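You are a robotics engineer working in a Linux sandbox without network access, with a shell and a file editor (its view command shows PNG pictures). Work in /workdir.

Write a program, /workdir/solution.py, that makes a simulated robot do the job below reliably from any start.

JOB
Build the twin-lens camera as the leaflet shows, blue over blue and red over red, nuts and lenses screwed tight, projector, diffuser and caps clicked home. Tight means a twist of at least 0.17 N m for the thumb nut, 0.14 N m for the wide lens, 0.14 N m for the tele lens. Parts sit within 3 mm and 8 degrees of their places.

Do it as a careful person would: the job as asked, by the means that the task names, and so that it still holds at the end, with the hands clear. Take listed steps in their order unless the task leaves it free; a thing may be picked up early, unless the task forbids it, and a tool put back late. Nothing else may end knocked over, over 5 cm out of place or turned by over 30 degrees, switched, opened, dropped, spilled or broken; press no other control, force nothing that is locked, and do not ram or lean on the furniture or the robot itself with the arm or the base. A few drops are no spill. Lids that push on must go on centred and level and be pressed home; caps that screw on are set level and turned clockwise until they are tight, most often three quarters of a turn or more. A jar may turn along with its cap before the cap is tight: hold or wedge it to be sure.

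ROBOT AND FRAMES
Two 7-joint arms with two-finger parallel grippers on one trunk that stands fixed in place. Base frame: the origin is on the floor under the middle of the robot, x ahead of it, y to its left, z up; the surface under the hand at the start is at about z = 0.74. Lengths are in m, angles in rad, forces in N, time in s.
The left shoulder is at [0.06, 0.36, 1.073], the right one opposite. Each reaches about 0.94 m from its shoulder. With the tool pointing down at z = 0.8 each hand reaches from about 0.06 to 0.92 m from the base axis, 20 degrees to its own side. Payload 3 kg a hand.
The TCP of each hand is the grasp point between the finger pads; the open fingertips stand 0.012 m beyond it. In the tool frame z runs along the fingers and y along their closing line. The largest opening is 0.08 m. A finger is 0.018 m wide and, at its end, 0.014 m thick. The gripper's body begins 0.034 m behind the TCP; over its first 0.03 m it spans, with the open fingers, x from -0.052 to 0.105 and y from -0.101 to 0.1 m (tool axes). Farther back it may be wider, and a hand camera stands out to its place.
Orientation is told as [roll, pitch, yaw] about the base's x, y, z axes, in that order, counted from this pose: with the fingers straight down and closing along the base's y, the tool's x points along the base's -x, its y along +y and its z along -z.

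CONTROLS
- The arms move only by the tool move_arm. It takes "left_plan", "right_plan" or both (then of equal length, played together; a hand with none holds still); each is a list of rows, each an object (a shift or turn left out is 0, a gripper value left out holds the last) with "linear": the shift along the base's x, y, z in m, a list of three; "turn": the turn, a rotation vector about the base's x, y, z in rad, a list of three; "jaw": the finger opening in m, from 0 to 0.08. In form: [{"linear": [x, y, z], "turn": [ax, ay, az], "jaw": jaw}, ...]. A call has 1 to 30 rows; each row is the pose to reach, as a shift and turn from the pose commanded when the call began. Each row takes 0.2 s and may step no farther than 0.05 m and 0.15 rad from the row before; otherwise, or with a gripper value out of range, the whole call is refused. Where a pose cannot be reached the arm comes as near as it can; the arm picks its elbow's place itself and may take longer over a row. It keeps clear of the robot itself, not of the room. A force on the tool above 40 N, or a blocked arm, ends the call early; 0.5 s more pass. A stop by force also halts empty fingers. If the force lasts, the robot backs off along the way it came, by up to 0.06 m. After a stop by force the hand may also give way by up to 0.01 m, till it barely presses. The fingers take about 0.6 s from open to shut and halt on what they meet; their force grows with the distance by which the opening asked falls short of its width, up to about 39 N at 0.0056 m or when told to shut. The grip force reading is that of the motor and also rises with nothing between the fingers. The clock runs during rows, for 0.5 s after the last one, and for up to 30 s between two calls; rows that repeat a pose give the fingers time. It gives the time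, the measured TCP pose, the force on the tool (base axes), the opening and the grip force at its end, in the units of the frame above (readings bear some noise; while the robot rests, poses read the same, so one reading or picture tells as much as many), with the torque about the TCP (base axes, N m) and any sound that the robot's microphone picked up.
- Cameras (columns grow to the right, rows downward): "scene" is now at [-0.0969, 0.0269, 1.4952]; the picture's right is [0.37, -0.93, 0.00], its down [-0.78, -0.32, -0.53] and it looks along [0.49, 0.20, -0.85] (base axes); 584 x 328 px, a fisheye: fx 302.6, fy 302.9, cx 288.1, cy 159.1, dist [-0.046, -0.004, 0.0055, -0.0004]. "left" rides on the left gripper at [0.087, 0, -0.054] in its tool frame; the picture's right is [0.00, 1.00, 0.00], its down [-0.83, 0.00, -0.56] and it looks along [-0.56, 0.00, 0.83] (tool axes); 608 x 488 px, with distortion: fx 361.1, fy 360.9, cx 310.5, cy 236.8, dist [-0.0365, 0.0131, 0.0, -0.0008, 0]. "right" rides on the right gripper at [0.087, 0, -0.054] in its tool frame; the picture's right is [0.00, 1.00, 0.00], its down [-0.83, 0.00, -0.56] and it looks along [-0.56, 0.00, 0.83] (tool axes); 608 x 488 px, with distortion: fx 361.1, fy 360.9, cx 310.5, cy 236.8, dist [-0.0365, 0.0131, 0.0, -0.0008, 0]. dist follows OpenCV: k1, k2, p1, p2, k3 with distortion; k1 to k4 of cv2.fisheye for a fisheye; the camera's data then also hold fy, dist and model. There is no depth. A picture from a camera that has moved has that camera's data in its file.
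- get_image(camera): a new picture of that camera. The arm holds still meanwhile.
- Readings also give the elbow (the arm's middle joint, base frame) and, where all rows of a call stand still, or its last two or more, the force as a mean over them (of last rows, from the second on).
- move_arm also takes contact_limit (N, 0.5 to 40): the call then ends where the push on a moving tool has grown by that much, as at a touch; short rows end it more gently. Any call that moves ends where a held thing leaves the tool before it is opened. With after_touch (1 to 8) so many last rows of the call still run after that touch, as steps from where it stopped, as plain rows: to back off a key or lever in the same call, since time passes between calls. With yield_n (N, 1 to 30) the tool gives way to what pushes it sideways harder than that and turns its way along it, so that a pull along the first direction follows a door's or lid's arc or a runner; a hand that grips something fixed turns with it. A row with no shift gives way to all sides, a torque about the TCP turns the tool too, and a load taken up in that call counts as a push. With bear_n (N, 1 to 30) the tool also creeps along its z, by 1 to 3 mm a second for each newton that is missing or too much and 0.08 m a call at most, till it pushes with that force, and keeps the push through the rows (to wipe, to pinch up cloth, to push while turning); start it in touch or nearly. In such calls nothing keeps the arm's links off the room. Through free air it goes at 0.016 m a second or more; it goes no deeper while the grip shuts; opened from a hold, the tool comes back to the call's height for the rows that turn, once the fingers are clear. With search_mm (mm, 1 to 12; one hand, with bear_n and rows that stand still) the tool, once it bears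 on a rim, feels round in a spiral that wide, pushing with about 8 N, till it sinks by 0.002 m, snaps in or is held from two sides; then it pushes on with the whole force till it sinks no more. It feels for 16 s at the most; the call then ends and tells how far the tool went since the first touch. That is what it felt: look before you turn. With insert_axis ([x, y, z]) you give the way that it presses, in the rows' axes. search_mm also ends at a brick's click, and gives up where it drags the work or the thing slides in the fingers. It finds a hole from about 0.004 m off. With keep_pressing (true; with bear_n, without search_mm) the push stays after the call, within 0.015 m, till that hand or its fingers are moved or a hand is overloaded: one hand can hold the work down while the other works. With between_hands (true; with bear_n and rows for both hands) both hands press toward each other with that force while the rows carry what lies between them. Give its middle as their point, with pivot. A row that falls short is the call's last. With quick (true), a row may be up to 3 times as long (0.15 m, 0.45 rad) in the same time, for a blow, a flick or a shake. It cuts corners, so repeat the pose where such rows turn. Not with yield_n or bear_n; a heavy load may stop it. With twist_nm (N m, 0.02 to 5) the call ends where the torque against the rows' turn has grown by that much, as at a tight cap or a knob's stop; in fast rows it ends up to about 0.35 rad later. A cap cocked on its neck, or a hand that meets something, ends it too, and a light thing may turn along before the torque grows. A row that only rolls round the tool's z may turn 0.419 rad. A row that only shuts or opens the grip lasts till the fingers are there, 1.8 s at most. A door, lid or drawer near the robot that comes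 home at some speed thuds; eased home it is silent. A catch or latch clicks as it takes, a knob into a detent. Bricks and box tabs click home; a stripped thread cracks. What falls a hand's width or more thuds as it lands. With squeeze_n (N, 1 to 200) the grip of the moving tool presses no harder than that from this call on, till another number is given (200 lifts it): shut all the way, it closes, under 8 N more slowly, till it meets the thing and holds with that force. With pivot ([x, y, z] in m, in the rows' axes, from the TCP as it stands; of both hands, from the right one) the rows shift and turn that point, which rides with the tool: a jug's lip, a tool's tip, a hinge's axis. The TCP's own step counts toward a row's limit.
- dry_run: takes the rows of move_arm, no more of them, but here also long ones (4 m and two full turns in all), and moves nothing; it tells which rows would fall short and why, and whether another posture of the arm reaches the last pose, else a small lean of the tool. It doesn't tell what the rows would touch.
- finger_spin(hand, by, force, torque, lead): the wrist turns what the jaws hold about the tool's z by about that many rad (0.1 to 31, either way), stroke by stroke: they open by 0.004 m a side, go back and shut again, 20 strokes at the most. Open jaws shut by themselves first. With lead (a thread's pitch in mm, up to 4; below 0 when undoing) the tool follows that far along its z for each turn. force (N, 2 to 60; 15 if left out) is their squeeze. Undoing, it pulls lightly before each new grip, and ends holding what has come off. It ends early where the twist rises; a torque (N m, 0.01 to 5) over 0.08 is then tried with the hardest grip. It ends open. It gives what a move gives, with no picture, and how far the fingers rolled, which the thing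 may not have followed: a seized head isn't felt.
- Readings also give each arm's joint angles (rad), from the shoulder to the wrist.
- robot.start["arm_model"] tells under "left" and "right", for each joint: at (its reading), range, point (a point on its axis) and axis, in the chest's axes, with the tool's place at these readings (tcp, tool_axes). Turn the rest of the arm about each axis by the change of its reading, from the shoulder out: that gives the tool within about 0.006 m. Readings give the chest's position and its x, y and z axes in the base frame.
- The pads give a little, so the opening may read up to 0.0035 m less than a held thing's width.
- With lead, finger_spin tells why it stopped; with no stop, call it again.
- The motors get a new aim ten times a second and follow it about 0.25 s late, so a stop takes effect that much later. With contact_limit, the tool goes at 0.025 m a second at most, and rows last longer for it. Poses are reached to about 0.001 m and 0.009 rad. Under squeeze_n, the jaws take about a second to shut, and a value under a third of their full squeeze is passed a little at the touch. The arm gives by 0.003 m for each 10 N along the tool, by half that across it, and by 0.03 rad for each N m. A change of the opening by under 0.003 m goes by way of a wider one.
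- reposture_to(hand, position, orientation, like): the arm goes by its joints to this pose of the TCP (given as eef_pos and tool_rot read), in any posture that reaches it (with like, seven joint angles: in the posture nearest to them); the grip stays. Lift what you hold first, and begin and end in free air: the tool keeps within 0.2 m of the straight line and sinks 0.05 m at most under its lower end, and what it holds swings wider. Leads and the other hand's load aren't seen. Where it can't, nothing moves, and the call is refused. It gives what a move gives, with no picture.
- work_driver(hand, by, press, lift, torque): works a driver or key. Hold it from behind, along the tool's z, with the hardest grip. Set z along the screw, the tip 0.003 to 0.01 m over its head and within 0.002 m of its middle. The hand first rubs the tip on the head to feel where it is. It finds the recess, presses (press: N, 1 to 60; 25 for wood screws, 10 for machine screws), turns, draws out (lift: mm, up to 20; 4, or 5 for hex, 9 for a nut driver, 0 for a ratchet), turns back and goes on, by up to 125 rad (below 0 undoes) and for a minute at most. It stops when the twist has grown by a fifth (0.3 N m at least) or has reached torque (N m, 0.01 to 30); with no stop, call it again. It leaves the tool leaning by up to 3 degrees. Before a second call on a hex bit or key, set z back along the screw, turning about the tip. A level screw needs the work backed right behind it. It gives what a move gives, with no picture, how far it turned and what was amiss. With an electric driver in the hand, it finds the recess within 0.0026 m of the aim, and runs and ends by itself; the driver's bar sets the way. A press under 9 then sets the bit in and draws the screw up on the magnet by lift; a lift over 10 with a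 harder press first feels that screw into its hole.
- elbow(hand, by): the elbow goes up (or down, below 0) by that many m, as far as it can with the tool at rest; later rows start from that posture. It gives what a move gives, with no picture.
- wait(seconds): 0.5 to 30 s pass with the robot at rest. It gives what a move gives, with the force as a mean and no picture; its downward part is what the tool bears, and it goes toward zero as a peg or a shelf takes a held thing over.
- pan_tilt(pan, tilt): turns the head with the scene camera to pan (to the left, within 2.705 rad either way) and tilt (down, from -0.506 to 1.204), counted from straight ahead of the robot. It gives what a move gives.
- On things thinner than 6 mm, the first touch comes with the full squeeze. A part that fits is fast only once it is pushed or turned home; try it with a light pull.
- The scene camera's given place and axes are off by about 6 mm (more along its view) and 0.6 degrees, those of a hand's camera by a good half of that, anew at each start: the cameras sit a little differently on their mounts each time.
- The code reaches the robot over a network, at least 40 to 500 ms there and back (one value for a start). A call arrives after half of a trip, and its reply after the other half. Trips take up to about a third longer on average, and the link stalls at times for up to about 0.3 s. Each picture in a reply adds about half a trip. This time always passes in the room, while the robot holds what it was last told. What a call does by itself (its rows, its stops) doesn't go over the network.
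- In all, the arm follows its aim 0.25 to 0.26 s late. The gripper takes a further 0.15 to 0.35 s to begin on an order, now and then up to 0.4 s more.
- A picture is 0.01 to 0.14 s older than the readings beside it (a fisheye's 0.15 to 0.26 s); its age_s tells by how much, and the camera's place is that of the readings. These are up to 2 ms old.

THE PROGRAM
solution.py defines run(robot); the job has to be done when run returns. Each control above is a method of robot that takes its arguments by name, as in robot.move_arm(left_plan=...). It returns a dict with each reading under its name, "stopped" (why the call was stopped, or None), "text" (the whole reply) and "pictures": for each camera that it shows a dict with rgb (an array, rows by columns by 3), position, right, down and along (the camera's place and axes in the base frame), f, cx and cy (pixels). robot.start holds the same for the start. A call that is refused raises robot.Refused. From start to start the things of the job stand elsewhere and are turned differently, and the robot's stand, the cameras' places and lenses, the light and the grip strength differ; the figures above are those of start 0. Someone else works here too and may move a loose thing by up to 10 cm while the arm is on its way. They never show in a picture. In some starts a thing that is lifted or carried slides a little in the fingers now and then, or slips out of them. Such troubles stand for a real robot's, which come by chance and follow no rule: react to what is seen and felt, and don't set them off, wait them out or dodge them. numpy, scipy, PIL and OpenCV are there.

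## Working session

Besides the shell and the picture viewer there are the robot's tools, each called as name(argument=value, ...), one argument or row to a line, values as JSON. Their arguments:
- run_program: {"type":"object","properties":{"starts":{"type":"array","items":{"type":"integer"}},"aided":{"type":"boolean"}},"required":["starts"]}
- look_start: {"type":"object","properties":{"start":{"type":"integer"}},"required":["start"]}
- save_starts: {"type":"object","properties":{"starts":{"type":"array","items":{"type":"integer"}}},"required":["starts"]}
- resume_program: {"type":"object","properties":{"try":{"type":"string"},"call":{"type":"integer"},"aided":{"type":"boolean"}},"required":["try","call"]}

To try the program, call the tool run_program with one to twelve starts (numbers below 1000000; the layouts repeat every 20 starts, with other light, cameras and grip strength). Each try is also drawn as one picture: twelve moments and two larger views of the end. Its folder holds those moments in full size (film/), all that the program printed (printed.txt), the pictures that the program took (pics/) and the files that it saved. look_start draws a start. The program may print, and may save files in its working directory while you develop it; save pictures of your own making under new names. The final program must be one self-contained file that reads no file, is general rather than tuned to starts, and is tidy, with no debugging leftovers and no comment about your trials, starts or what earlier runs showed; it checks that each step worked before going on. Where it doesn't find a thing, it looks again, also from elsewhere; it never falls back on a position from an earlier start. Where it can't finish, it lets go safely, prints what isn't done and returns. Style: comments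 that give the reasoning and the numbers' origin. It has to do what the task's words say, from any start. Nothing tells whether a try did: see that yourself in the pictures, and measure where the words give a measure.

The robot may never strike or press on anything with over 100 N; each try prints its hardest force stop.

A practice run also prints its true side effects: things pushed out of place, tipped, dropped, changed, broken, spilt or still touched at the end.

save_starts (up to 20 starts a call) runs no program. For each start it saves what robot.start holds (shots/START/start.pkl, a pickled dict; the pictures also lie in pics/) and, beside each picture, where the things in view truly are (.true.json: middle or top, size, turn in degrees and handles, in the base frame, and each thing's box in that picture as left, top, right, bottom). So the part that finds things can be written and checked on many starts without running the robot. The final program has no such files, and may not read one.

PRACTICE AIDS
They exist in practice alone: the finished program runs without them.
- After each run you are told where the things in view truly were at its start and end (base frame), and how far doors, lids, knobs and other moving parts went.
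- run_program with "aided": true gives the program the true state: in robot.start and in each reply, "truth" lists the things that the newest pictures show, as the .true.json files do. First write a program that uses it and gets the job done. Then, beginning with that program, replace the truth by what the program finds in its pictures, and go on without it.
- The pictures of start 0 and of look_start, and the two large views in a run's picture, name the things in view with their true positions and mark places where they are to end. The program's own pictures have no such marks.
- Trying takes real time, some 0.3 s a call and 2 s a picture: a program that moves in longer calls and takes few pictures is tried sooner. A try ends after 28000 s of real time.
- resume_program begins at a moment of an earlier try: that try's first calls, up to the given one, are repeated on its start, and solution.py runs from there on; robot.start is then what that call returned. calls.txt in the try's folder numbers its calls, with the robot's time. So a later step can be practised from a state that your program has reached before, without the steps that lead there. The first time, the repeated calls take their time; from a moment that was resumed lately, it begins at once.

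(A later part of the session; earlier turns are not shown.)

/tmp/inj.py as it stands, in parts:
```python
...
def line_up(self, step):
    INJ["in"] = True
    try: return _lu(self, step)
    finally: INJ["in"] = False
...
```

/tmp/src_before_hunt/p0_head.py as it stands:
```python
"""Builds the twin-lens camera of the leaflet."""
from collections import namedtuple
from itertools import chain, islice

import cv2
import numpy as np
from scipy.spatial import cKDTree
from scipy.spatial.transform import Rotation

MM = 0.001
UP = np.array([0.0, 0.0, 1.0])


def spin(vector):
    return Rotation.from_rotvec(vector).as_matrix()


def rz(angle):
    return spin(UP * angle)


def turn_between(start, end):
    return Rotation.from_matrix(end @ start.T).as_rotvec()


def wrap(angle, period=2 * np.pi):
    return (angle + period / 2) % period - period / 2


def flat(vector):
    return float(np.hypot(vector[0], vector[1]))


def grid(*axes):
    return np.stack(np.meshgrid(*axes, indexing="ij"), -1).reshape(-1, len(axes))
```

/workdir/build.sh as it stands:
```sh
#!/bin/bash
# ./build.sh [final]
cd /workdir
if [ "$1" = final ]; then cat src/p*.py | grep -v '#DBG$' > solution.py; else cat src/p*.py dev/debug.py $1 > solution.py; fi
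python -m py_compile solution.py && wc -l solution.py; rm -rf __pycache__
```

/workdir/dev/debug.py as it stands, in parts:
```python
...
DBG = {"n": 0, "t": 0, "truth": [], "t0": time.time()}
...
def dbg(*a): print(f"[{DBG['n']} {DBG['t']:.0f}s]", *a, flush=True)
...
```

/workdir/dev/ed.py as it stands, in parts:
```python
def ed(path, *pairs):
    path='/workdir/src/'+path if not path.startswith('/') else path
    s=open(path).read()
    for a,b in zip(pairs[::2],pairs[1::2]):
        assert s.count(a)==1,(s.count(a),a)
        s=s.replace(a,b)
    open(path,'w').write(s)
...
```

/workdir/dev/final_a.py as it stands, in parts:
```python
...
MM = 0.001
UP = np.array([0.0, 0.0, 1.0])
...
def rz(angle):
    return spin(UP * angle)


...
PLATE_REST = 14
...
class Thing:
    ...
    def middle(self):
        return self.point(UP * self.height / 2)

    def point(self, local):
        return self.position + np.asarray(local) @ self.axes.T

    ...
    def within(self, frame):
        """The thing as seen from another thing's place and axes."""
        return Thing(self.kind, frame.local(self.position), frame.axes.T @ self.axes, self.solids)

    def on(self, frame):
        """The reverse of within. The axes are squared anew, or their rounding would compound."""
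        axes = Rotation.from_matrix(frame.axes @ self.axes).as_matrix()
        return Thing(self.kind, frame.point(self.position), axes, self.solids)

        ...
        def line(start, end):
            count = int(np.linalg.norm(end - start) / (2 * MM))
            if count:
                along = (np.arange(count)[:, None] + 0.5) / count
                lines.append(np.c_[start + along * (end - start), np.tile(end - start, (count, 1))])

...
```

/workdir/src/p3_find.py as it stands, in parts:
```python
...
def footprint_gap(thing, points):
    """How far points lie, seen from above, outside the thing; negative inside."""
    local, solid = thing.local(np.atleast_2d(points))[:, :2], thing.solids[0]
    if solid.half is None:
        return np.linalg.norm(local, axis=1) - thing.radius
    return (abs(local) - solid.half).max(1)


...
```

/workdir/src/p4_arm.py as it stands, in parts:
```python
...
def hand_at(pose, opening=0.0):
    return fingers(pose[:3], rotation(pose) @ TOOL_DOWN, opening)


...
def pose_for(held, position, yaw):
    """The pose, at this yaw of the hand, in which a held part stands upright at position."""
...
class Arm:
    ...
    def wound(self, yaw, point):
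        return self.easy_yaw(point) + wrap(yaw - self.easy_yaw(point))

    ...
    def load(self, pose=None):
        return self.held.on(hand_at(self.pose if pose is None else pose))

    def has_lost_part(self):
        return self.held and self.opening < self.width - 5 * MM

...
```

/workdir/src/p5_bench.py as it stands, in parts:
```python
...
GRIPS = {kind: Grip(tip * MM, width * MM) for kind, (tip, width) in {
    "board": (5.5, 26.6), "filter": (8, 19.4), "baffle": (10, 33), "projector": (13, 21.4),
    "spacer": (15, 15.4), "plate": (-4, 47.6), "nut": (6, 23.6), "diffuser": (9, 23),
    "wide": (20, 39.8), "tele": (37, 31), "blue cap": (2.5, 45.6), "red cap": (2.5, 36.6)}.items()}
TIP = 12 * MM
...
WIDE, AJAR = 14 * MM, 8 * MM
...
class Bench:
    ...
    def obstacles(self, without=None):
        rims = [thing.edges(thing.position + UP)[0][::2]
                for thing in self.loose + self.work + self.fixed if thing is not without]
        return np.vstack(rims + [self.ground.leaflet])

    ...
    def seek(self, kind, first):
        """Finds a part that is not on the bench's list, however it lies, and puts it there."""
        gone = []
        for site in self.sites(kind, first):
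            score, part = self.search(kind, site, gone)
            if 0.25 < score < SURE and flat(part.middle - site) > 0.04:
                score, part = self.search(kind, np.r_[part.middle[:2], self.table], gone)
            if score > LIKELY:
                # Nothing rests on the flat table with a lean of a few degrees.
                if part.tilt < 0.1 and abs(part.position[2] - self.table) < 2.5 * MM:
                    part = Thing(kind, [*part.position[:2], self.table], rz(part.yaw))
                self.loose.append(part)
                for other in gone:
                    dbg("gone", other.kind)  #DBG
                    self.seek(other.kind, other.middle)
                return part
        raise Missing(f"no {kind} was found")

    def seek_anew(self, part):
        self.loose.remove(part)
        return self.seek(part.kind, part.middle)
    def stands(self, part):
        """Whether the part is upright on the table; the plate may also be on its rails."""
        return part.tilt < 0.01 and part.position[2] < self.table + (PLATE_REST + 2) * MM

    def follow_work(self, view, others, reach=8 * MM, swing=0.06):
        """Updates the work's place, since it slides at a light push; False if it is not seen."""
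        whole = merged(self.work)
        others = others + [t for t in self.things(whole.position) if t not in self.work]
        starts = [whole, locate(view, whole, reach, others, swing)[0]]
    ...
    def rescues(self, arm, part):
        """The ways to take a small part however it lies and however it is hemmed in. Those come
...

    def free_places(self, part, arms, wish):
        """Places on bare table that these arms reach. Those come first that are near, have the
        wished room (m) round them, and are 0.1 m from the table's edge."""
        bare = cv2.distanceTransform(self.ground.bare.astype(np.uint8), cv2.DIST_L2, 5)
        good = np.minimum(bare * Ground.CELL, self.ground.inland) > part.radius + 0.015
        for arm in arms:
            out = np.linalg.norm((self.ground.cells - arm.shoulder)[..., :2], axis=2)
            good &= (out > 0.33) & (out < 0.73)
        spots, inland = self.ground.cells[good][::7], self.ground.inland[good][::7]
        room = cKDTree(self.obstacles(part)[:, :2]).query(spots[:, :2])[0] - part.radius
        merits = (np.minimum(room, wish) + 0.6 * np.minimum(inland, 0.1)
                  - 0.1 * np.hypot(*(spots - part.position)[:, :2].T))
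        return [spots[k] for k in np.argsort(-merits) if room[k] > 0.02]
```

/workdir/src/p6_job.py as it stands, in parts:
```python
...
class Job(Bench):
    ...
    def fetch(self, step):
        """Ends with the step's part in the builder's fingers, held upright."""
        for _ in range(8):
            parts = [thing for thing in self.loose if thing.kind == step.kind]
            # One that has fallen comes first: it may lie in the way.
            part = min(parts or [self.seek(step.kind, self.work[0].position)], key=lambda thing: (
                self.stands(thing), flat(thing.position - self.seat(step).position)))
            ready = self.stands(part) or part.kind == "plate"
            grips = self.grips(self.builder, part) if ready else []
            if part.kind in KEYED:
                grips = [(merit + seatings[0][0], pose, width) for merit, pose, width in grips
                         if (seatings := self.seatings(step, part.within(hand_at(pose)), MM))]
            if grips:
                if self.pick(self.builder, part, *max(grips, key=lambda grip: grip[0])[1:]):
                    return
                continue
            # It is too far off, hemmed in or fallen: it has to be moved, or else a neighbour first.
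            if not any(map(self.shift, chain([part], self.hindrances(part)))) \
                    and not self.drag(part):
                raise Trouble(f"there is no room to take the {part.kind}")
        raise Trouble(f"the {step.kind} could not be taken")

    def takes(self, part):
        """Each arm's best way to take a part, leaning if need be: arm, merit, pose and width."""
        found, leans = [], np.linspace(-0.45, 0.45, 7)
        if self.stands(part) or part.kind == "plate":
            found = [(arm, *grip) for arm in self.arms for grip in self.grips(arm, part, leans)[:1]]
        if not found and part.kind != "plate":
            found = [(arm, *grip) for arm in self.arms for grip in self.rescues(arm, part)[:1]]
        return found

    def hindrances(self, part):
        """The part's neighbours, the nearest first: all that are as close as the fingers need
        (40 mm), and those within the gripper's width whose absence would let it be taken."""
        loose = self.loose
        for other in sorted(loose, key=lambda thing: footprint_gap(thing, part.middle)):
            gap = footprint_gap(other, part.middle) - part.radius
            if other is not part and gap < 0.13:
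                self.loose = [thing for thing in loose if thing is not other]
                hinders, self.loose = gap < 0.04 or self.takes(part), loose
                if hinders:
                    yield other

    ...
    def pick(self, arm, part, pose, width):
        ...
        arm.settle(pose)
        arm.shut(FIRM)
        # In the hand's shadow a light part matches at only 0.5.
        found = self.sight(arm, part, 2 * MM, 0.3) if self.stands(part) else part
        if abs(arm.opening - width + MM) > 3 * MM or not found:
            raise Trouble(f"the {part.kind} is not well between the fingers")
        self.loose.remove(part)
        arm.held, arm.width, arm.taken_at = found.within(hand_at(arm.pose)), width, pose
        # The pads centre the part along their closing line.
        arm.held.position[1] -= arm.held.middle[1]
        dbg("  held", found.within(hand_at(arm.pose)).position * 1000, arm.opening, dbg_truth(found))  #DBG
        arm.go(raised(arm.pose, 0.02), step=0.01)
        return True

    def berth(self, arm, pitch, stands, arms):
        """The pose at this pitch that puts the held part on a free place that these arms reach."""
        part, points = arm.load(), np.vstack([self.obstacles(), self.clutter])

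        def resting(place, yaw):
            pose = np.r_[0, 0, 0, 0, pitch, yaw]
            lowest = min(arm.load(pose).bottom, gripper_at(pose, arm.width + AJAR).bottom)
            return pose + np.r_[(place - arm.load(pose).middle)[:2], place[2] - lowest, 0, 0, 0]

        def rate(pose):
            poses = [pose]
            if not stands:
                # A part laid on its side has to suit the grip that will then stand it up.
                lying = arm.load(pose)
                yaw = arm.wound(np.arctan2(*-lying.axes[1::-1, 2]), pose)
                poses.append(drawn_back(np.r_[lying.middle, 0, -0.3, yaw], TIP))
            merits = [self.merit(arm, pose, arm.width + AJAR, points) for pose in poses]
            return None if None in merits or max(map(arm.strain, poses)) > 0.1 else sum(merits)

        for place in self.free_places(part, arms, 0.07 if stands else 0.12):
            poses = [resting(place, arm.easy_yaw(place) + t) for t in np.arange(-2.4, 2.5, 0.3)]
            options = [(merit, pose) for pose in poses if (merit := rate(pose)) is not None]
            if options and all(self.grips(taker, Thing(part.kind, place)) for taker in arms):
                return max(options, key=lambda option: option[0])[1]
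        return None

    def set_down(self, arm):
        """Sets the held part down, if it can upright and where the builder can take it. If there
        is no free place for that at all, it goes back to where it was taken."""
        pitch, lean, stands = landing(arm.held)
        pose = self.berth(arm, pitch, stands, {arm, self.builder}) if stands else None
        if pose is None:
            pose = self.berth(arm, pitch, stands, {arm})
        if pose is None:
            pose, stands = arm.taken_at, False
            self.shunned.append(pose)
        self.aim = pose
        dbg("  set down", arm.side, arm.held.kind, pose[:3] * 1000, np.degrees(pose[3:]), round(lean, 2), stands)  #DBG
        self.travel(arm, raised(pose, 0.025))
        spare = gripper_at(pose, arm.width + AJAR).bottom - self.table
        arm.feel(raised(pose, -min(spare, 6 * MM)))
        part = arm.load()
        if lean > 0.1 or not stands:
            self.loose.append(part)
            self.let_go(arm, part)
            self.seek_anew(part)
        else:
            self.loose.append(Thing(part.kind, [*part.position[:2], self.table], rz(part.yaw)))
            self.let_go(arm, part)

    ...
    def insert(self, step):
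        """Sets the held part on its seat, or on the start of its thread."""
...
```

View /tmp/a.png

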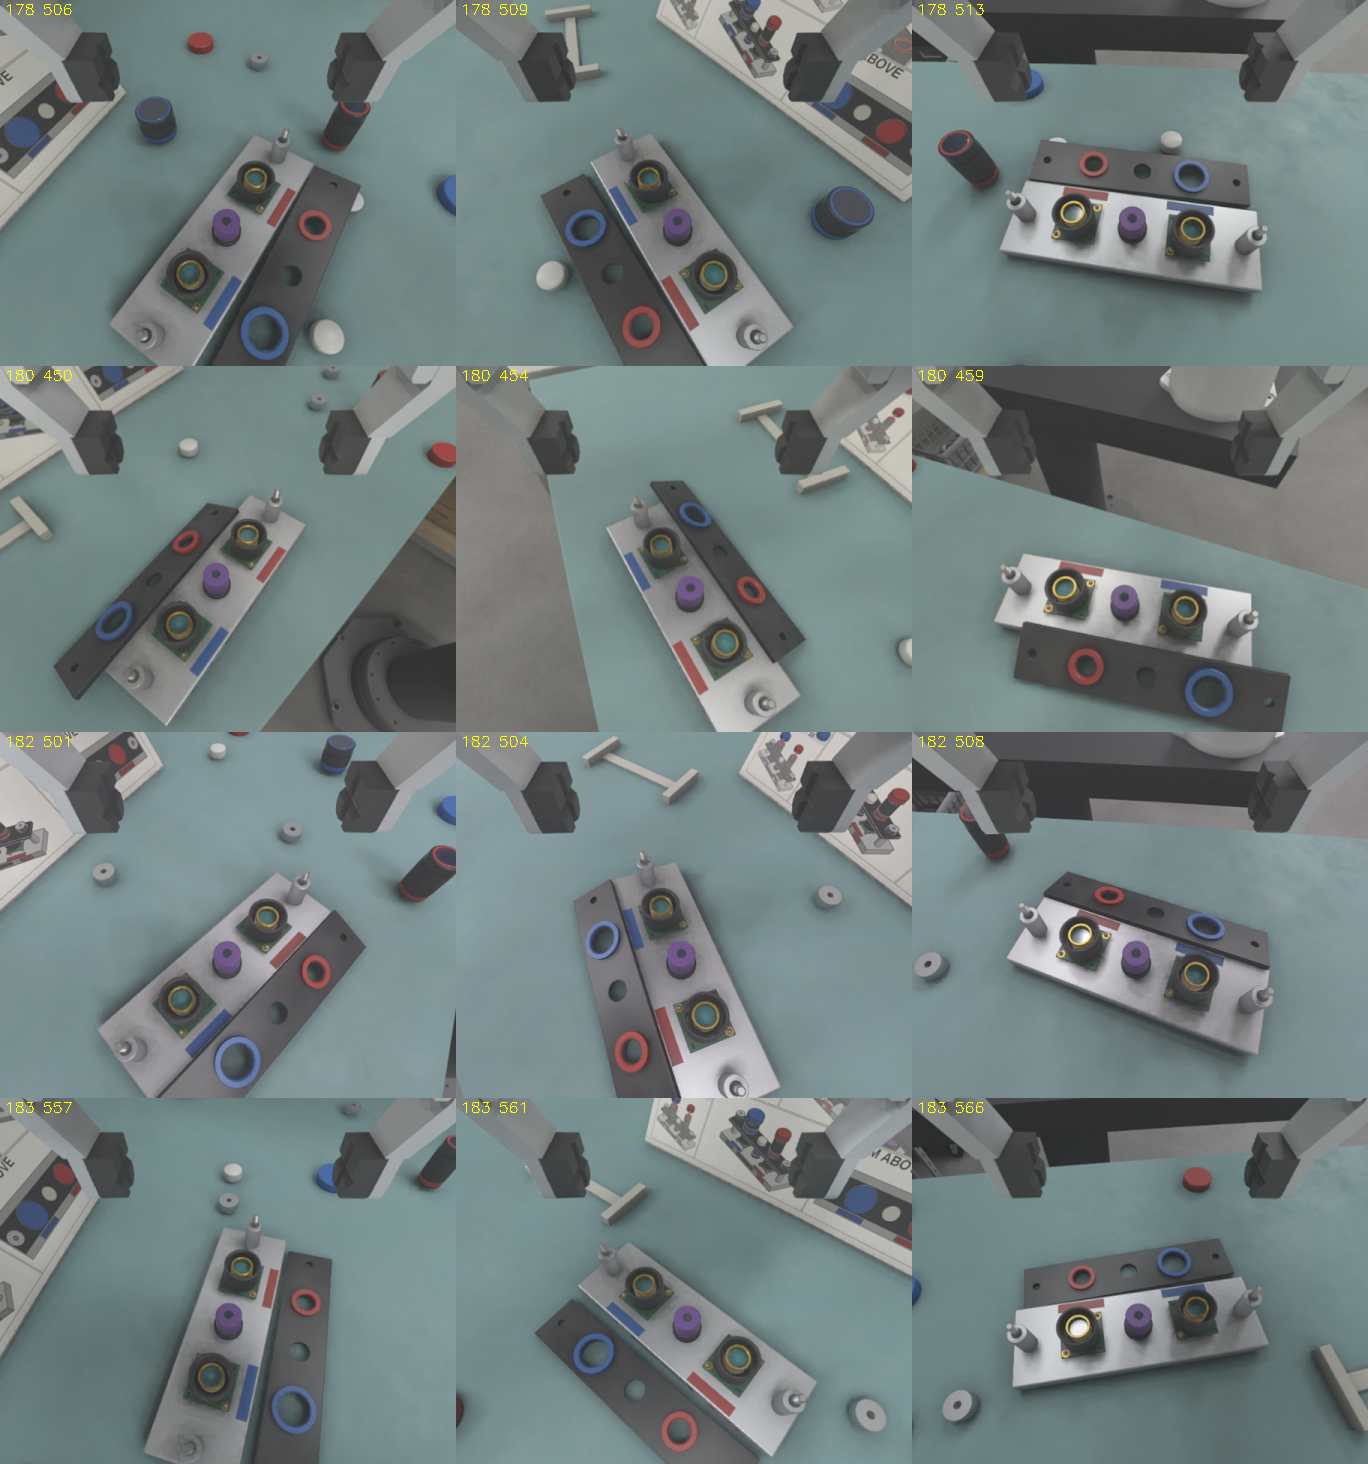

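```bash
cd /workdir; cat dev/mkresume.py dev/multi.py dev/ed.py; grep -n -A8 "def footprint_gap" src/*.py; cat src/p0_head.py
```

```text
"""mkresume RUN CALL [out]: replays the run's own program up to CALL, writes an experiment that goes on from there"""
import sys; sys.path.insert(0,'/workdir/dev')
from util import *
import base64, zlib, io, contextlib
run,upto=sys.argv[1],int(sys.argv[2]); out=sys.argv[3] if len(sys.argv)>3 else '/tmp/res.py'
d=sorted(glob.glob('/workdir/runs/'+run+'*'))[0]
G={'__name__':'old'}; exec(compile(open(d+'/solution.py').read(),'old','exec'),G)
class Halt(BaseException): pass
class Fake:
    class Refused(Exception): pass
    def __init__(s): s.L=readlog(run); s.start=pickle.load(open(d+'/start.pkl','rb')); s.k=0
    def __getattr__(s,name):
        def f(**k):
            if s.k>=min(upto,len(s.L)): raise Halt()
            n,nm,kk,e=s.L[s.k]
            if nm!=name:
                if name=='reposture_to': raise s.Refused()
                print('DIVERGED at',n,nm,name,file=sys.stderr); raise Halt()
            s.k+=1; return e
        return f
G['DBG'].update(replay=True); jobs=[]; init=G['Job'].__init__
def spy(self,robot): jobs.append(self); init(self,robot)
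G['Job'].__init__=spy
buf=io.StringIO()
with contextlib.redirect_stdout(buf):
    try: G['run'](Fake())
    except Halt: pass
print(buf.getvalue()[-400:])
j=jobs[0]; T=lambda t:t and (t.kind,t.position,t.axes)
S=dict(work=[T(t) for t in j.work],loose=[T(t) for t in j.loose],fixed=[T(t) for t in j.fixed],ground={k:v for k,v in j.ground.__dict__.items() if k in('bare','seen')},
  arms=[(a.mount,a.tint,T(a.held),a.width) for a in j.arms],builder=j.arms.index(j.builder),unparked=[j.arms.index(a) for a in j.unparked])
pickle.dump(S,open(out[:-3]+'.pkl','wb'))
open(out,'w').write('''
import base64, zlib
STATE = pickle.loads(zlib.decompress(base64.b64decode(%r)))
def restore(job):
    T = lambda t: t and Thing(*t, RAILS if t[0] == "rails" else None)
    job.work, job.loose, job.fixed = ([T(t) for t in STATE[k]] for k in ("work", "loose", "fixed"))
    job.ground.__dict__.update(STATE["ground"]); job.ground.chart()
    for a, (m, tint, held, w) in zip(job.arms, STATE["arms"]): a.mount, a.tint, a.held, a.width = m, tint, T(held), w
    job.builder, job.unparked, job.troubled = job.arms[STATE["builder"]], [job.arms[k] for k in STATE["unparked"]], True
Job.prepare = restore
_run2 = _run
def _run(robot):
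    robot.start = dict(robot.start); robot.start["pictures"] = {c: robot.get_image(camera=c)["pictures"][c] for c in ("left", "right")}
    del STEPS[:len(STATE["work"]) - 1]
    _run2(robot)
'''%base64.b64encode(zlib.compress(pickle.dumps(S))).decode())
print('steps done',len(j.work)-1,[T(a.held) and a.held.kind for a in j.arms])
"""multi N RUN:CALL ...: one experiment that goes on for N steps from any of these moments (states in /tmp/res<start>.pkl)"""
from util import *
import sys, base64, zlib
S={}
for a in sys.argv[2:]:
    run,call=a.split(':'); e=[e for n,_,_,e in readlog(run,False) if n<=int(call) and 'time_s' in e][-1]
    S[e['time_s']]=pickle.load(open('/tmp/res%s.pkl'%run.split('start')[1],'rb')); print(a,e['time_s'])
open('/tmp/multi.py','w').write('''
import base64, zlib
STATES = pickle.loads(zlib.decompress(base64.b64decode(%r)))
def restore(job):
    STATE = DBG["state"]
    T = lambda t: t and Thing(*t, RAILS if t[0] == "rails" else None)
    job.work, job.loose, job.fixed = ([T(t) for t in STATE[k]] for k in ("work", "loose", "fixed"))
    job.ground.__dict__.update(STATE["ground"]); job.ground.chart()
    for a, (m, tint, held, w) in zip(job.arms, STATE["arms"]): a.mount, a.tint, a.held, a.width = m, tint, T(held), w
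    job.builder, job.unparked, job.troubled = job.arms[STATE["builder"]], [job.arms[k] for k in STATE["unparked"]], True
    job.recover(); job.seats = [job.seat(STEPS[0]).moved(UP * STEPS[0].thread * MM)]
    job.seek(STEPS[0].kind, job.unparked[0].pose[:3])
Job.prepare = restore
_run2 = _run
def _run(robot):
    DBG["state"] = STATE = STATES[min(STATES, key=lambda t: abs(t - robot.start["time_s"]))]
    robot.start = dict(robot.start); robot.start["pictures"] = {c: robot.get_image(camera=c)["pictures"][c] for c in ("left", "right")}
    del STEPS[:len(STATE["work"]) - 1]; del STEPS[%d:]
    DBG["limit"] = 700
    _run2(robot)
'''%(base64.b64encode(zlib.compress(pickle.dumps(S))).decode(),int(sys.argv[1])))
def ed(path, *pairs):
    path='/workdir/src/'+path if not path.startswith('/') else path
    s=open(path).read()
    for a,b in zip(pairs[::2],pairs[1::2]):
        assert s.count(a)==1,(s.count(a),a)
        s=s.replace(a,b)
    open(path,'w').write(s)
def between(path,a,b,new):
    path='/workdir/src/'+path
    s=open(path).read(); assert s.count(a)==1,a
    i=s.index(a); j=s.index(b,i) if b else len(s)
    open(path,'w').write(s[:i]+new+s[j:])
src/p3_find.py:108:def footprint_gap(thing, points):
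src/p3_find.py-109-    """How far points lie, seen from above, outside the thing; negative inside."""
src/p3_find.py-110-    local, solid = thing.local(np.atleast_2d(points))[:, :2], thing.solids[0]
src/p3_find.py-111-    if solid.half is None:
src/p3_find.py-112-        return np.linalg.norm(local, axis=1) - thing.radius
src/p3_find.py-113-    return (abs(local) - solid.half).max(1)
src/p3_find.py-114-
src/p3_find.py-115-
src/p3_find.py-116-def elect(sightings, wanted):
"""Builds the twin-lens camera of the leaflet."""
from collections import namedtuple
from contextlib import suppress
from itertools import chain, islice

import cv2
import numpy as np
from scipy.spatial import cKDTree
from scipy.spatial.transform import Rotation

MM = 0.001
UP = np.array([0.0, 0.0, 1.0])


def spin(vector):
    return Rotation.from_rotvec(vector).as_matrix()


def rz(angle):
    return spin(UP * angle)


def turn_between(start, end):
    return Rotation.from_matrix(end @ start.T).as_rotvec()


def wrap(angle, period=2 * np.pi):
    return (angle + period / 2) % period - period / 2


def flat(vector):
    return float(np.hypot(vector[0], vector[1]))


def unit(vector):
    return vector / (np.linalg.norm(vector) + 1e-12)


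def grid(*axes):
    return np.stack(np.meshgrid(*axes, indexing="ij"), -1).reshape(-1, len(axes))
```

```bash
cd /workdir/dev; cp -r ../src /tmp/src_before_plate; cat > /tmp/e.py <<'E'
import sys; sys.path.insert(0,'/workdir/dev')
from ed import *
ed('p5_bench.py',
'''                    dbg("gone", other.kind)  #DBG
                    self.seek(other.kind, other.middle)
''','''                    dbg("gone", other.kind)  #DBG
                    # What stood where the plate now lies may still be under it.
                    if kind == "plate" and footprint_gap(part, other.middle) < 0:
                        self.loose.append(other)
                    else:
                        self.seek(other.kind, other.middle)
''',
'''        """Whether the part is upright on the table; the plate may also be on its rails."""
        return part.tilt < 0.01 and part.position[2] < self.table + (PLATE_REST + 2) * MM
''','''        """Whether the part is upright on the table; the plate may also be on its rails."""
        return part.tilt < 0.01 and part.position[2] < self.table + (PLATE_REST + 2) * MM

    def is_ready(self, part):
        """Whether the part's usual grip suits it; the plate need only be about level."""
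        return self.stands(part) or part.kind == "plate" and part.tilt < 0.1
''',
'''    def free_places(self, part, arms, wish):
''','''    def ring_grips(self, arm, plate):
        """The ways to take a fallen plate by one of its rings, the fingertips just over its face.
        They close along the plate, or its weight would turn it between the pads."""
        points, found = self.obstacles(plate), []
        for ring in [solid for solid in plate.solids if solid.bore]:
            position = plate.point([*ring.centre, ring.low + 0.5 * MM + TIP])
            for turn in np.radians((70, 90, 110, 250, 270, 290)):
                roll, pitch, yaw = Rotation.from_matrix(plate.axes @ rz(turn)).as_euler("xyz")
                pose = np.r_[position, roll, pitch, arm.wound(yaw, position)]
                merit = self.merit(arm, pose, 2 * ring.radius + AJAR, points)
                if merit is not None and self.onto_rails(arm, plate.within(hand_at(pose)), points):
                    found.append((merit - 0.02 * abs(np.cos(turn)), pose, 2 * ring.radius))
        return sorted(found, key=lambda option: -option[0])

    def onto_rails(self, arm, held, points):
        """The poses that lay the held plate back on its rails, either way round; the best first."""
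        rails = self.fixed[0]
        top = rails.point(UP * PLATE_REST * MM)
        yaw = rails.yaw - held.on(hand_at(pose_for(held, top, 0))).yaw
        poses = [pose_for(held, top, arm.wound(yaw + turn, top)) for turn in (0, np.pi)]
        found = [(merit, pose) for pose in poses
                 if (merit := self.merit(arm, pose, GRIPS["plate"].width, points)) is not None]
        return [pose for _, pose in sorted(found, key=lambda option: -option[0])]

    def free_places(self, part, arms, wish):
''')
ed('p6_job.py',
'''            ready = self.stands(part) or part.kind == "plate"
            grips = self.grips(self.builder, part) if ready else []
''','''            grips = self.grips(self.builder, part) if self.is_ready(part) else []
''',
'''        if self.stands(part) or part.kind == "plate":
            found = [(arm, *grip) for arm in self.arms for grip in self.grips(arm, part, leans)[:1]]
        if not found and part.kind != "plate":
            found = [(arm, *grip) for arm in self.arms for grip in self.rescues(arm, part)[:1]]
        return found
''','''        if self.is_ready(part):
            found = [(arm, *grip) for arm in self.arms for grip in self.grips(arm, part, leans)[:1]]
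        others = self.ring_grips if part.kind == "plate" else self.rescues
        return found or [(arm, *grip) for arm in self.arms for grip in others(arm, part)[:1]]
''',
'''            gap = footprint_gap(other, part.middle) - part.radius
''','''            gap = max(footprint_gap(other, part.middle) - part.radius,
                      footprint_gap(part, other.middle) - other.radius)
''',
'''        # The pads centre the part along their closing line.
        arm.held.position[1] -= arm.held.middle[1]
''','''        if not arm.holds_ring():
            # The pads centre the part along their closing line.
            arm.held.position[1] -= arm.held.middle[1]
''',
'''        part, points = arm.load(), np.vstack([self.obstacles(), self.clutter])

''','''        part, points = arm.load(), np.vstack([self.obstacles(), self.clutter])
        if arm.holds_ring():
            return next(iter(self.onto_rails(arm, arm.held, points)), None)

''',
'''        if lean > 0.1 or not stands:
''','''        if lean > 0.1 or not stands or part.kind == "plate":
''')
ed('p4_arm.py',
'''    def has_lost_part(self):
''','''    def holds_ring(self):
        """Whether it holds the plate by one of its rings, which are narrower than 40 mm."""
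        return self.held.kind == "plate" and self.width < 40 * MM

    def has_lost_part(self):
''')
E
./py /tmp/e.py && cd .. && ./build.sh && cd dev && (./py mkresume.py 050_start180 446 /tmp/res180.py | tail -1 & ./py mkresume.py 050_start182 497 /tmp/res182.py | tail -1; wait; ./py mkresume.py 050_start183 553 /tmp/res183.py | tail -1 & ./py mkresume.py 050_start178 502 /tmp/res178.py | tail -1; wait) && ./py multi.py 1 050_start180:445 050_start182:496 050_start183:552 050_start178:501 && cd .. && ./build.sh /tmp/multi.py
```

```text
2114 solution.py
steps done 9 [None, None]
steps done 9 [None, None]
steps done 9 [None, None]
steps done 9 [None, None]
050_start180:445 724.7
050_start182:496 737.7
050_start183:552 902.2
050_start178:501 762.7
2134 solution.py
```

resume_program(
  try="050_start180",
  call=445,
  aided=true,
)

```text
start 180: the program ran to its end; ended at 895 s after 80 calls; force stops 0; side effects: none; picture: runs/051_start180/film.png
truly, at the start (base frame, m): camera base middle [0.451, 0.344, 0.771], turned -79.0 degrees; sensor board middle [0.389, 0.515, 0.747], turned 156.0 degrees; filter cell middle [0.673, 0.369, 0.747], turned 92.0 degrees; light baffle middle [0.474, 0.534, 0.751], turned -146.0 degrees; spacer middle [0.642, -0.172, 0.755], turned 45.0 degrees; sensor board middle [0.675, 0.262, 0.747], turned -57.0 degrees; light baffle middle [0.55, 0.546, 0.751], turned 112.0 degrees; spacer middle [0.499, 0.101, 0.755], turned 10.0 degrees; front plate middle [0.655, 0.513, 0.759], turned -88.0 degrees; thumb nut middle [0.548, 0.028, 0.747], turned -106.0 degrees; thumb nut middle [0.583, -0.062, 0.747], turned -129.0 degrees; dot projector middle [0.691, -0.233, 0.753], turned 89.0 degrees; diffuser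 middle [0.612, 0.235, 0.749], turned 86.0 degrees; wide lens middle [0.701, -0.046, 0.76], turned 91.0 degrees; lens cap middle [0.49, -0.211, 0.746], turned -66.0 degrees; tele lens middle [0.478, -0.009, 0.77], turned 12.0 degrees
truly, at the end (base frame, m): camera base middle [0.443, 0.351, 0.771], turned -81.0 degrees; light baffle middle [0.435, 0.4, 0.775], turned 151.0 degrees; filter cell middle [0.434, 0.4, 0.778], turned -106.0 degrees; light baffle middle [0.45, 0.301, 0.775], turned 75.0 degrees; spacer middle [0.428, 0.448, 0.773], turned 19.0 degrees; front plate middle [0.443, 0.35, 0.793], turned -81.0 degrees; thumb nut middle [0.548, 0.028, 0.747], turned -106.0 degrees; thumb nut middle [0.583, -0.062, 0.747], turned -129.0 degrees; dot projector middle [0.443, 0.351, 0.773], turned 153.0 degrees; diffuser middle [0.612, 0.235, 0.749], turned 86.0 degrees; wide lens middle [0.701, -0.046, 0.76], turned 91.0 degrees; lens cap middle [0.49, -0.211, 0.746], turned -66.0 degrees; tele lens middle [0.478, -0.009, 0.77], turned 12.0 degrees; lens cap middle [0.363, 0.001, 0.746], turned -135.0 degrees; leaflet middle [0.841, 0.325, 0.873], turned -83.0 degrees; plate rest middle [0.655, 0.513, 0.747], turned -88.0 degrees
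[9 740s]   unwind left 0.41 -> -0.009 [-0.4 -0.2 -0.2  2.   0.  -4. ]
[14 751s]   unwind left -0.51 -> -0.117 [ 0.4 -0.4 -0.3  1.   0.   3. ]
[16 752s]   work [-0.7 -0.1  0. ] 0.0013 0.85 0.86 T[ 0.6  0.5 -0.1]yaw0
[16 752s] seek plate [412.1 348.6] 0.18 [442.9 350.3 791.7] 0 T[ 48.1  36.7 -36.7]tilt26yaw1
[16 752s] seek plate [488.5 388.5] 0.91 [490.6 386.9 755.7] 27 T[ 0.4  0.1 -0.7]tilt26yaw0
[16 752s] == plate 0
[16 752s]   shift left plate 27 [ 0.1 27.2  8.8] 36.4 [0. 0. 1.]
[20 792s]   pick edges plate [-0.   0.2  0. ] 0.83 T[ 0.4 -0.2 -0.7]tilt26yaw0
[23 794s]   pick edges plate [-0.  -0.3  0. ] 0.84 T[ 0.4  0.2 -0.7]tilt26yaw0
[28 800s]   held [ -1.1 -50.3  19.2] 0.0363 T[ 0.4  0.2 -0.7]tilt26yaw0
[29 802s]   set down left plate [653.7 562.7 773.2] [-0.1  0.2  1.2] 0.0 True
[45 833s] seek plate [654.9 512.5] 0.84 [655.5 512.3 759.3] 0 T[ 0.5 -0.3 -0.3]yaw0
[49 854s]   pick plate [-0. -0.  0.] 0.99 T[ 0.5 -0.3 -0.3]yaw-0
[52 856s]   pick plate [-0.1  0.3  0. ] 0.99 T[ 0.7 -0.6 -0.3]yaw-0
[64 869s]   pick plate [-0.5 -0.1  0. ] 0.98 T[ 0.2 -0.6 -0.3]yaw-0
[64 869s]   held [-47.    0.2   8.6] 0.0477 T[ 0.2 -0.6 -0.3]yaw-0
[68 876s]   work [0.  0.2 0. ] -0.0012 0.68 0.99 T[ 0.6  0.3 -0.1]yaw0
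[72 882s]   grip [-0.2 -0.   0.3] [ 0. -0.  0.] 0.73 0.99 T[ 1.   0.5 -0.7]yaw-0 T[ 1.   0.7 -0.4]yaw-0
[74 885s]   aim T[ 0.3  0.1 -0.6]yaw0 T[ 0.6  0.3 -0.1]yaw0
[75 888s]   touch 0.2  T[ 0.7 -0.1 -0.2]yaw0
[79 891s]   work [0.3 0.2 0. ] 0.0001 0.8 0.97 T[ 0.3  0.1 -0.1]yaw0
[79 891s]   confirm plate [-0.2 -0.8  0. ] 0.0004 0.87 0.99 T[ 0.5 -0.1  0. ]yaw0 T[ 0.3 -0.9  0. ]yaw0
The camera is built.
[80 895s] real time 528 cpu 52
```

resume_program(
  try="050_start183",
  call=552,
  aided=true,
)

```text
start 183: the program ran to its end; ended at 1057 s after 81 calls; force stops 0; side effects: none; picture: runs/052_start183/film.png
truly, at the start (base frame, m): camera base middle [0.595, 0.089, 0.771], turned -86.0 degrees; sensor board middle [0.444, 0.315, 0.747], turned -51.0 degrees; filter cell middle [0.545, 0.325, 0.747], turned -168.0 degrees; light baffle middle [0.445, 0.127, 0.751], turned 73.0 degrees; spacer middle [0.497, 0.047, 0.755], turned -146.0 degrees; sensor board middle [0.495, -0.018, 0.747], turned -79.0 degrees; light baffle middle [0.552, 0.395, 0.751], turned -67.0 degrees; spacer middle [0.753, -0.15, 0.755], turned -162.0 degrees; front plate middle [0.656, 0.335, 0.759], turned -84.0 degrees; thumb nut middle [0.515, -0.336, 0.747], turned -165.0 degrees; thumb nut middle [0.642, -0.067, 0.747], turned 121.0 degrees; dot projector middle [0.581, -0.377, 0.753], turned -16.0 degrees; diffuser middle [0.653, -0.121, 0.749], turned 164.0 degrees; wide lens middle [0.802, -0.316, 0.76], turned 61.0 degrees; lens cap middle [0.523, -0.159, 0.746], turned 171.0 degrees; tele lens middle [0.401, -0.195, 0.77], turned 162.0 degrees
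truly, at the end (base frame, m): camera base middle [0.592, 0.089, 0.771], turned -87.0 degrees; filter cell middle [0.59, 0.139, 0.778], turned 167.0 degrees; light baffle middle [0.59, 0.139, 0.775], turned 80.0 degrees; sensor board middle [0.59, 0.14, 0.769], turned -87.0 degrees; light baffle middle [0.596, 0.039, 0.775], turned -58.0 degrees; spacer middle [0.597, -0.009, 0.773], turned -71.0 degrees; front plate middle [0.592, 0.09, 0.793], turned -87.0 degrees; thumb nut middle [0.515, -0.336, 0.747], turned -165.0 degrees; thumb nut middle [0.642, -0.067, 0.747], turned 121.0 degrees; dot projector middle [0.592, 0.089, 0.773], turned 82.0 degrees; diffuser middle [0.653, -0.121, 0.749], turned 164.0 degrees; wide lens middle [0.802, -0.316, 0.76], turned 61.0 degrees; lens cap middle [0.523, -0.159, 0.746], turned 171.0 degrees; tele lens middle [0.401, -0.195, 0.77], turned 162.0 degrees; lens cap middle [0.393, 0.193, 0.746], turned -19.0 degrees; plate rest middle [0.656, 0.335, 0.747], turned -84.0 degrees
[9 916s]   unwind left -0.57 -> -0.087 [ 0.3  0.3  0.3  0.  -1.   4. ]
[14 927s]   unwind left 0.44 -> 0.08 [ 0.1  0.2 -0.1  1.   0.   3. ]
[16 928s]   work [-0.2  0.   0. ] -0.0001 0.84 0.86 T[-0.5 -0.6 -0.1]yaw0
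[16 928s] seek plate [526.4  92.8] 0.8 [524.2  87.6 745. ] 0 T[-0.2  0.4 -0. ]yaw1
[16 928s] == plate 0
[16 928s]   shift left plate 0 [0.  0.  4.4] 36.4 [0. 0. 1.]
[19 953s]   unwind left -0.38 -> -0.093 [ 0.5  0.3  0.2  0.   3.  -3. ]
[21 954s]   pick plate [0.1 0.1 0. ] 1.0 T[-0.3  0.3  0. ]yaw1
[24 956s]   pick plate [ 0.  -0.2  0. ] 0.99 T[-0.3  0.5  0. ]yaw1
[34 966s]   pick plate [-0.3  0.4  0. ] 0.97 T[-0.   0.1  0. ]yaw-0
[34 966s]   held [  1.1 -50.   18.7] 0.0364 T[-0.   0.1  0. ]yaw-0
[35 968s]   set down left plate [651.4 384.5 772.7] [ 0.  -0.2  6.6] 0.0 True
[50 998s] seek plate [655.7 335.3] 0.86 [656.2 335.  759.2] 0 T[-0.2  0.  -0.2]yaw0
[53 1018s]   pick plate [-0.4 -0.1  0. ] 0.97 T[ 0.2  0.2 -0.2]yaw0
[56 1021s]   pick plate [0.2 0.4 0. ] 0.99 T[ 0.  -0.3 -0.2]yaw0
[63 1029s]   pick plate [0.7 0.2 0. ] 0.96 T[ 0.3 -0.5 -0.2]yaw0
[63 1029s]   held [0.4 0.  9.1] 0.0479 T[ 0.3 -0.5 -0.2]yaw0
[67 1036s]   work [0.  0.1 0. ] 0.0001 0.76 0.88 T[-0.5 -0.7 -0.1]yaw0
[71 1042s]   grip [-0.2  0.   0.1] [-0.  -0.1  0. ] 0.74 0.99 T[-0.1 -0.5 -0.4]yaw0 T[-0.1 -0.4 -0.3]yaw0
[75 1046s]   aim T[-0.1 -0.1 -0.6]yaw0 T[-0.5 -0.7 -0.1]yaw0
[76 1049s]   touch 0.0  T[-0.5 -0.1 -0. ]yaw0
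[80 1052s]   work [ 0.3 -0.2  0. ] -0.0011 0.75 0.95 T[-0.8 -0.5 -0.1]yaw0
[80 1052s]   confirm plate [-0.4  0.6  0. ] -0.001 0.85 0.96 T[-0.4 -0.1  0. ]yaw0 T[-0.8  0.5  0. ]yaw0
The camera is built.
[81 1057s] real time 540 cpu 37
```

```bash
cd /workdir; grep -h -A1 "STOP" runs/050_start179/printed.txt runs/050_start181/printed.txt | grep -v -e STOP -e '^--'; sed -e 's/^INJ\["p"\], INJ\["max"\] = .*/INJ["p"], INJ["max"] = 0.45, 4; DBG["limit"] = 2700/' -e 's/    INJ\["in"\] = True/    INJ["in"] = step.kind not in ("board", "filter", "baffle", "projector", "spacer", "plate")/' /tmp/inj.py > /tmp/inj2.py; ./build.sh /tmp/inj2.py
```

```text
[199 308s]   search 0.5  T[-0.4 -0.4 -0.2]tilt1
[348 498s]   search -2.3  T[-1.3  0.   2.3]
spacer: the spacer left the fingers
spacer: the spacer left the fingers
[479 732s]   search -0.5  T[-0.1  0.4  0.5]
[511 773s]   search -0.1  T[0.2 0.  0.1]yaw-0
nut: the nut left the fingers
[616 941s]   search -1.3  T[-0.6 -0.5  1.6]
diffuser: the diffuser left the fingers
tele: the tele left the fingers
[193 322s]   search 0.5  T[ 0.5  0.7 -0.2]tilt1
[278 441s]   search 0.4  T[-0.6 -0.5  0.1]
[321 518s]   search 0.1  T[-0.4  0.5  0.4]tilt1
[380 604s]   search -1.5  T[-0.1  1.1  1.5]
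[430 684s]   search -0.3  T[ 0.1 -0.1  0.3]tilt1
[467 740s]   search -0.3  T[0.3 0.5 0.3]tilt1yaw0
nut: the nut left the fingers
[875 1389s]   search 0.2 heard: snap T[ 0.3 -0.2 -0.1]tilt1
blue cap: the blue cap left the fingers
2152 solution.py
```

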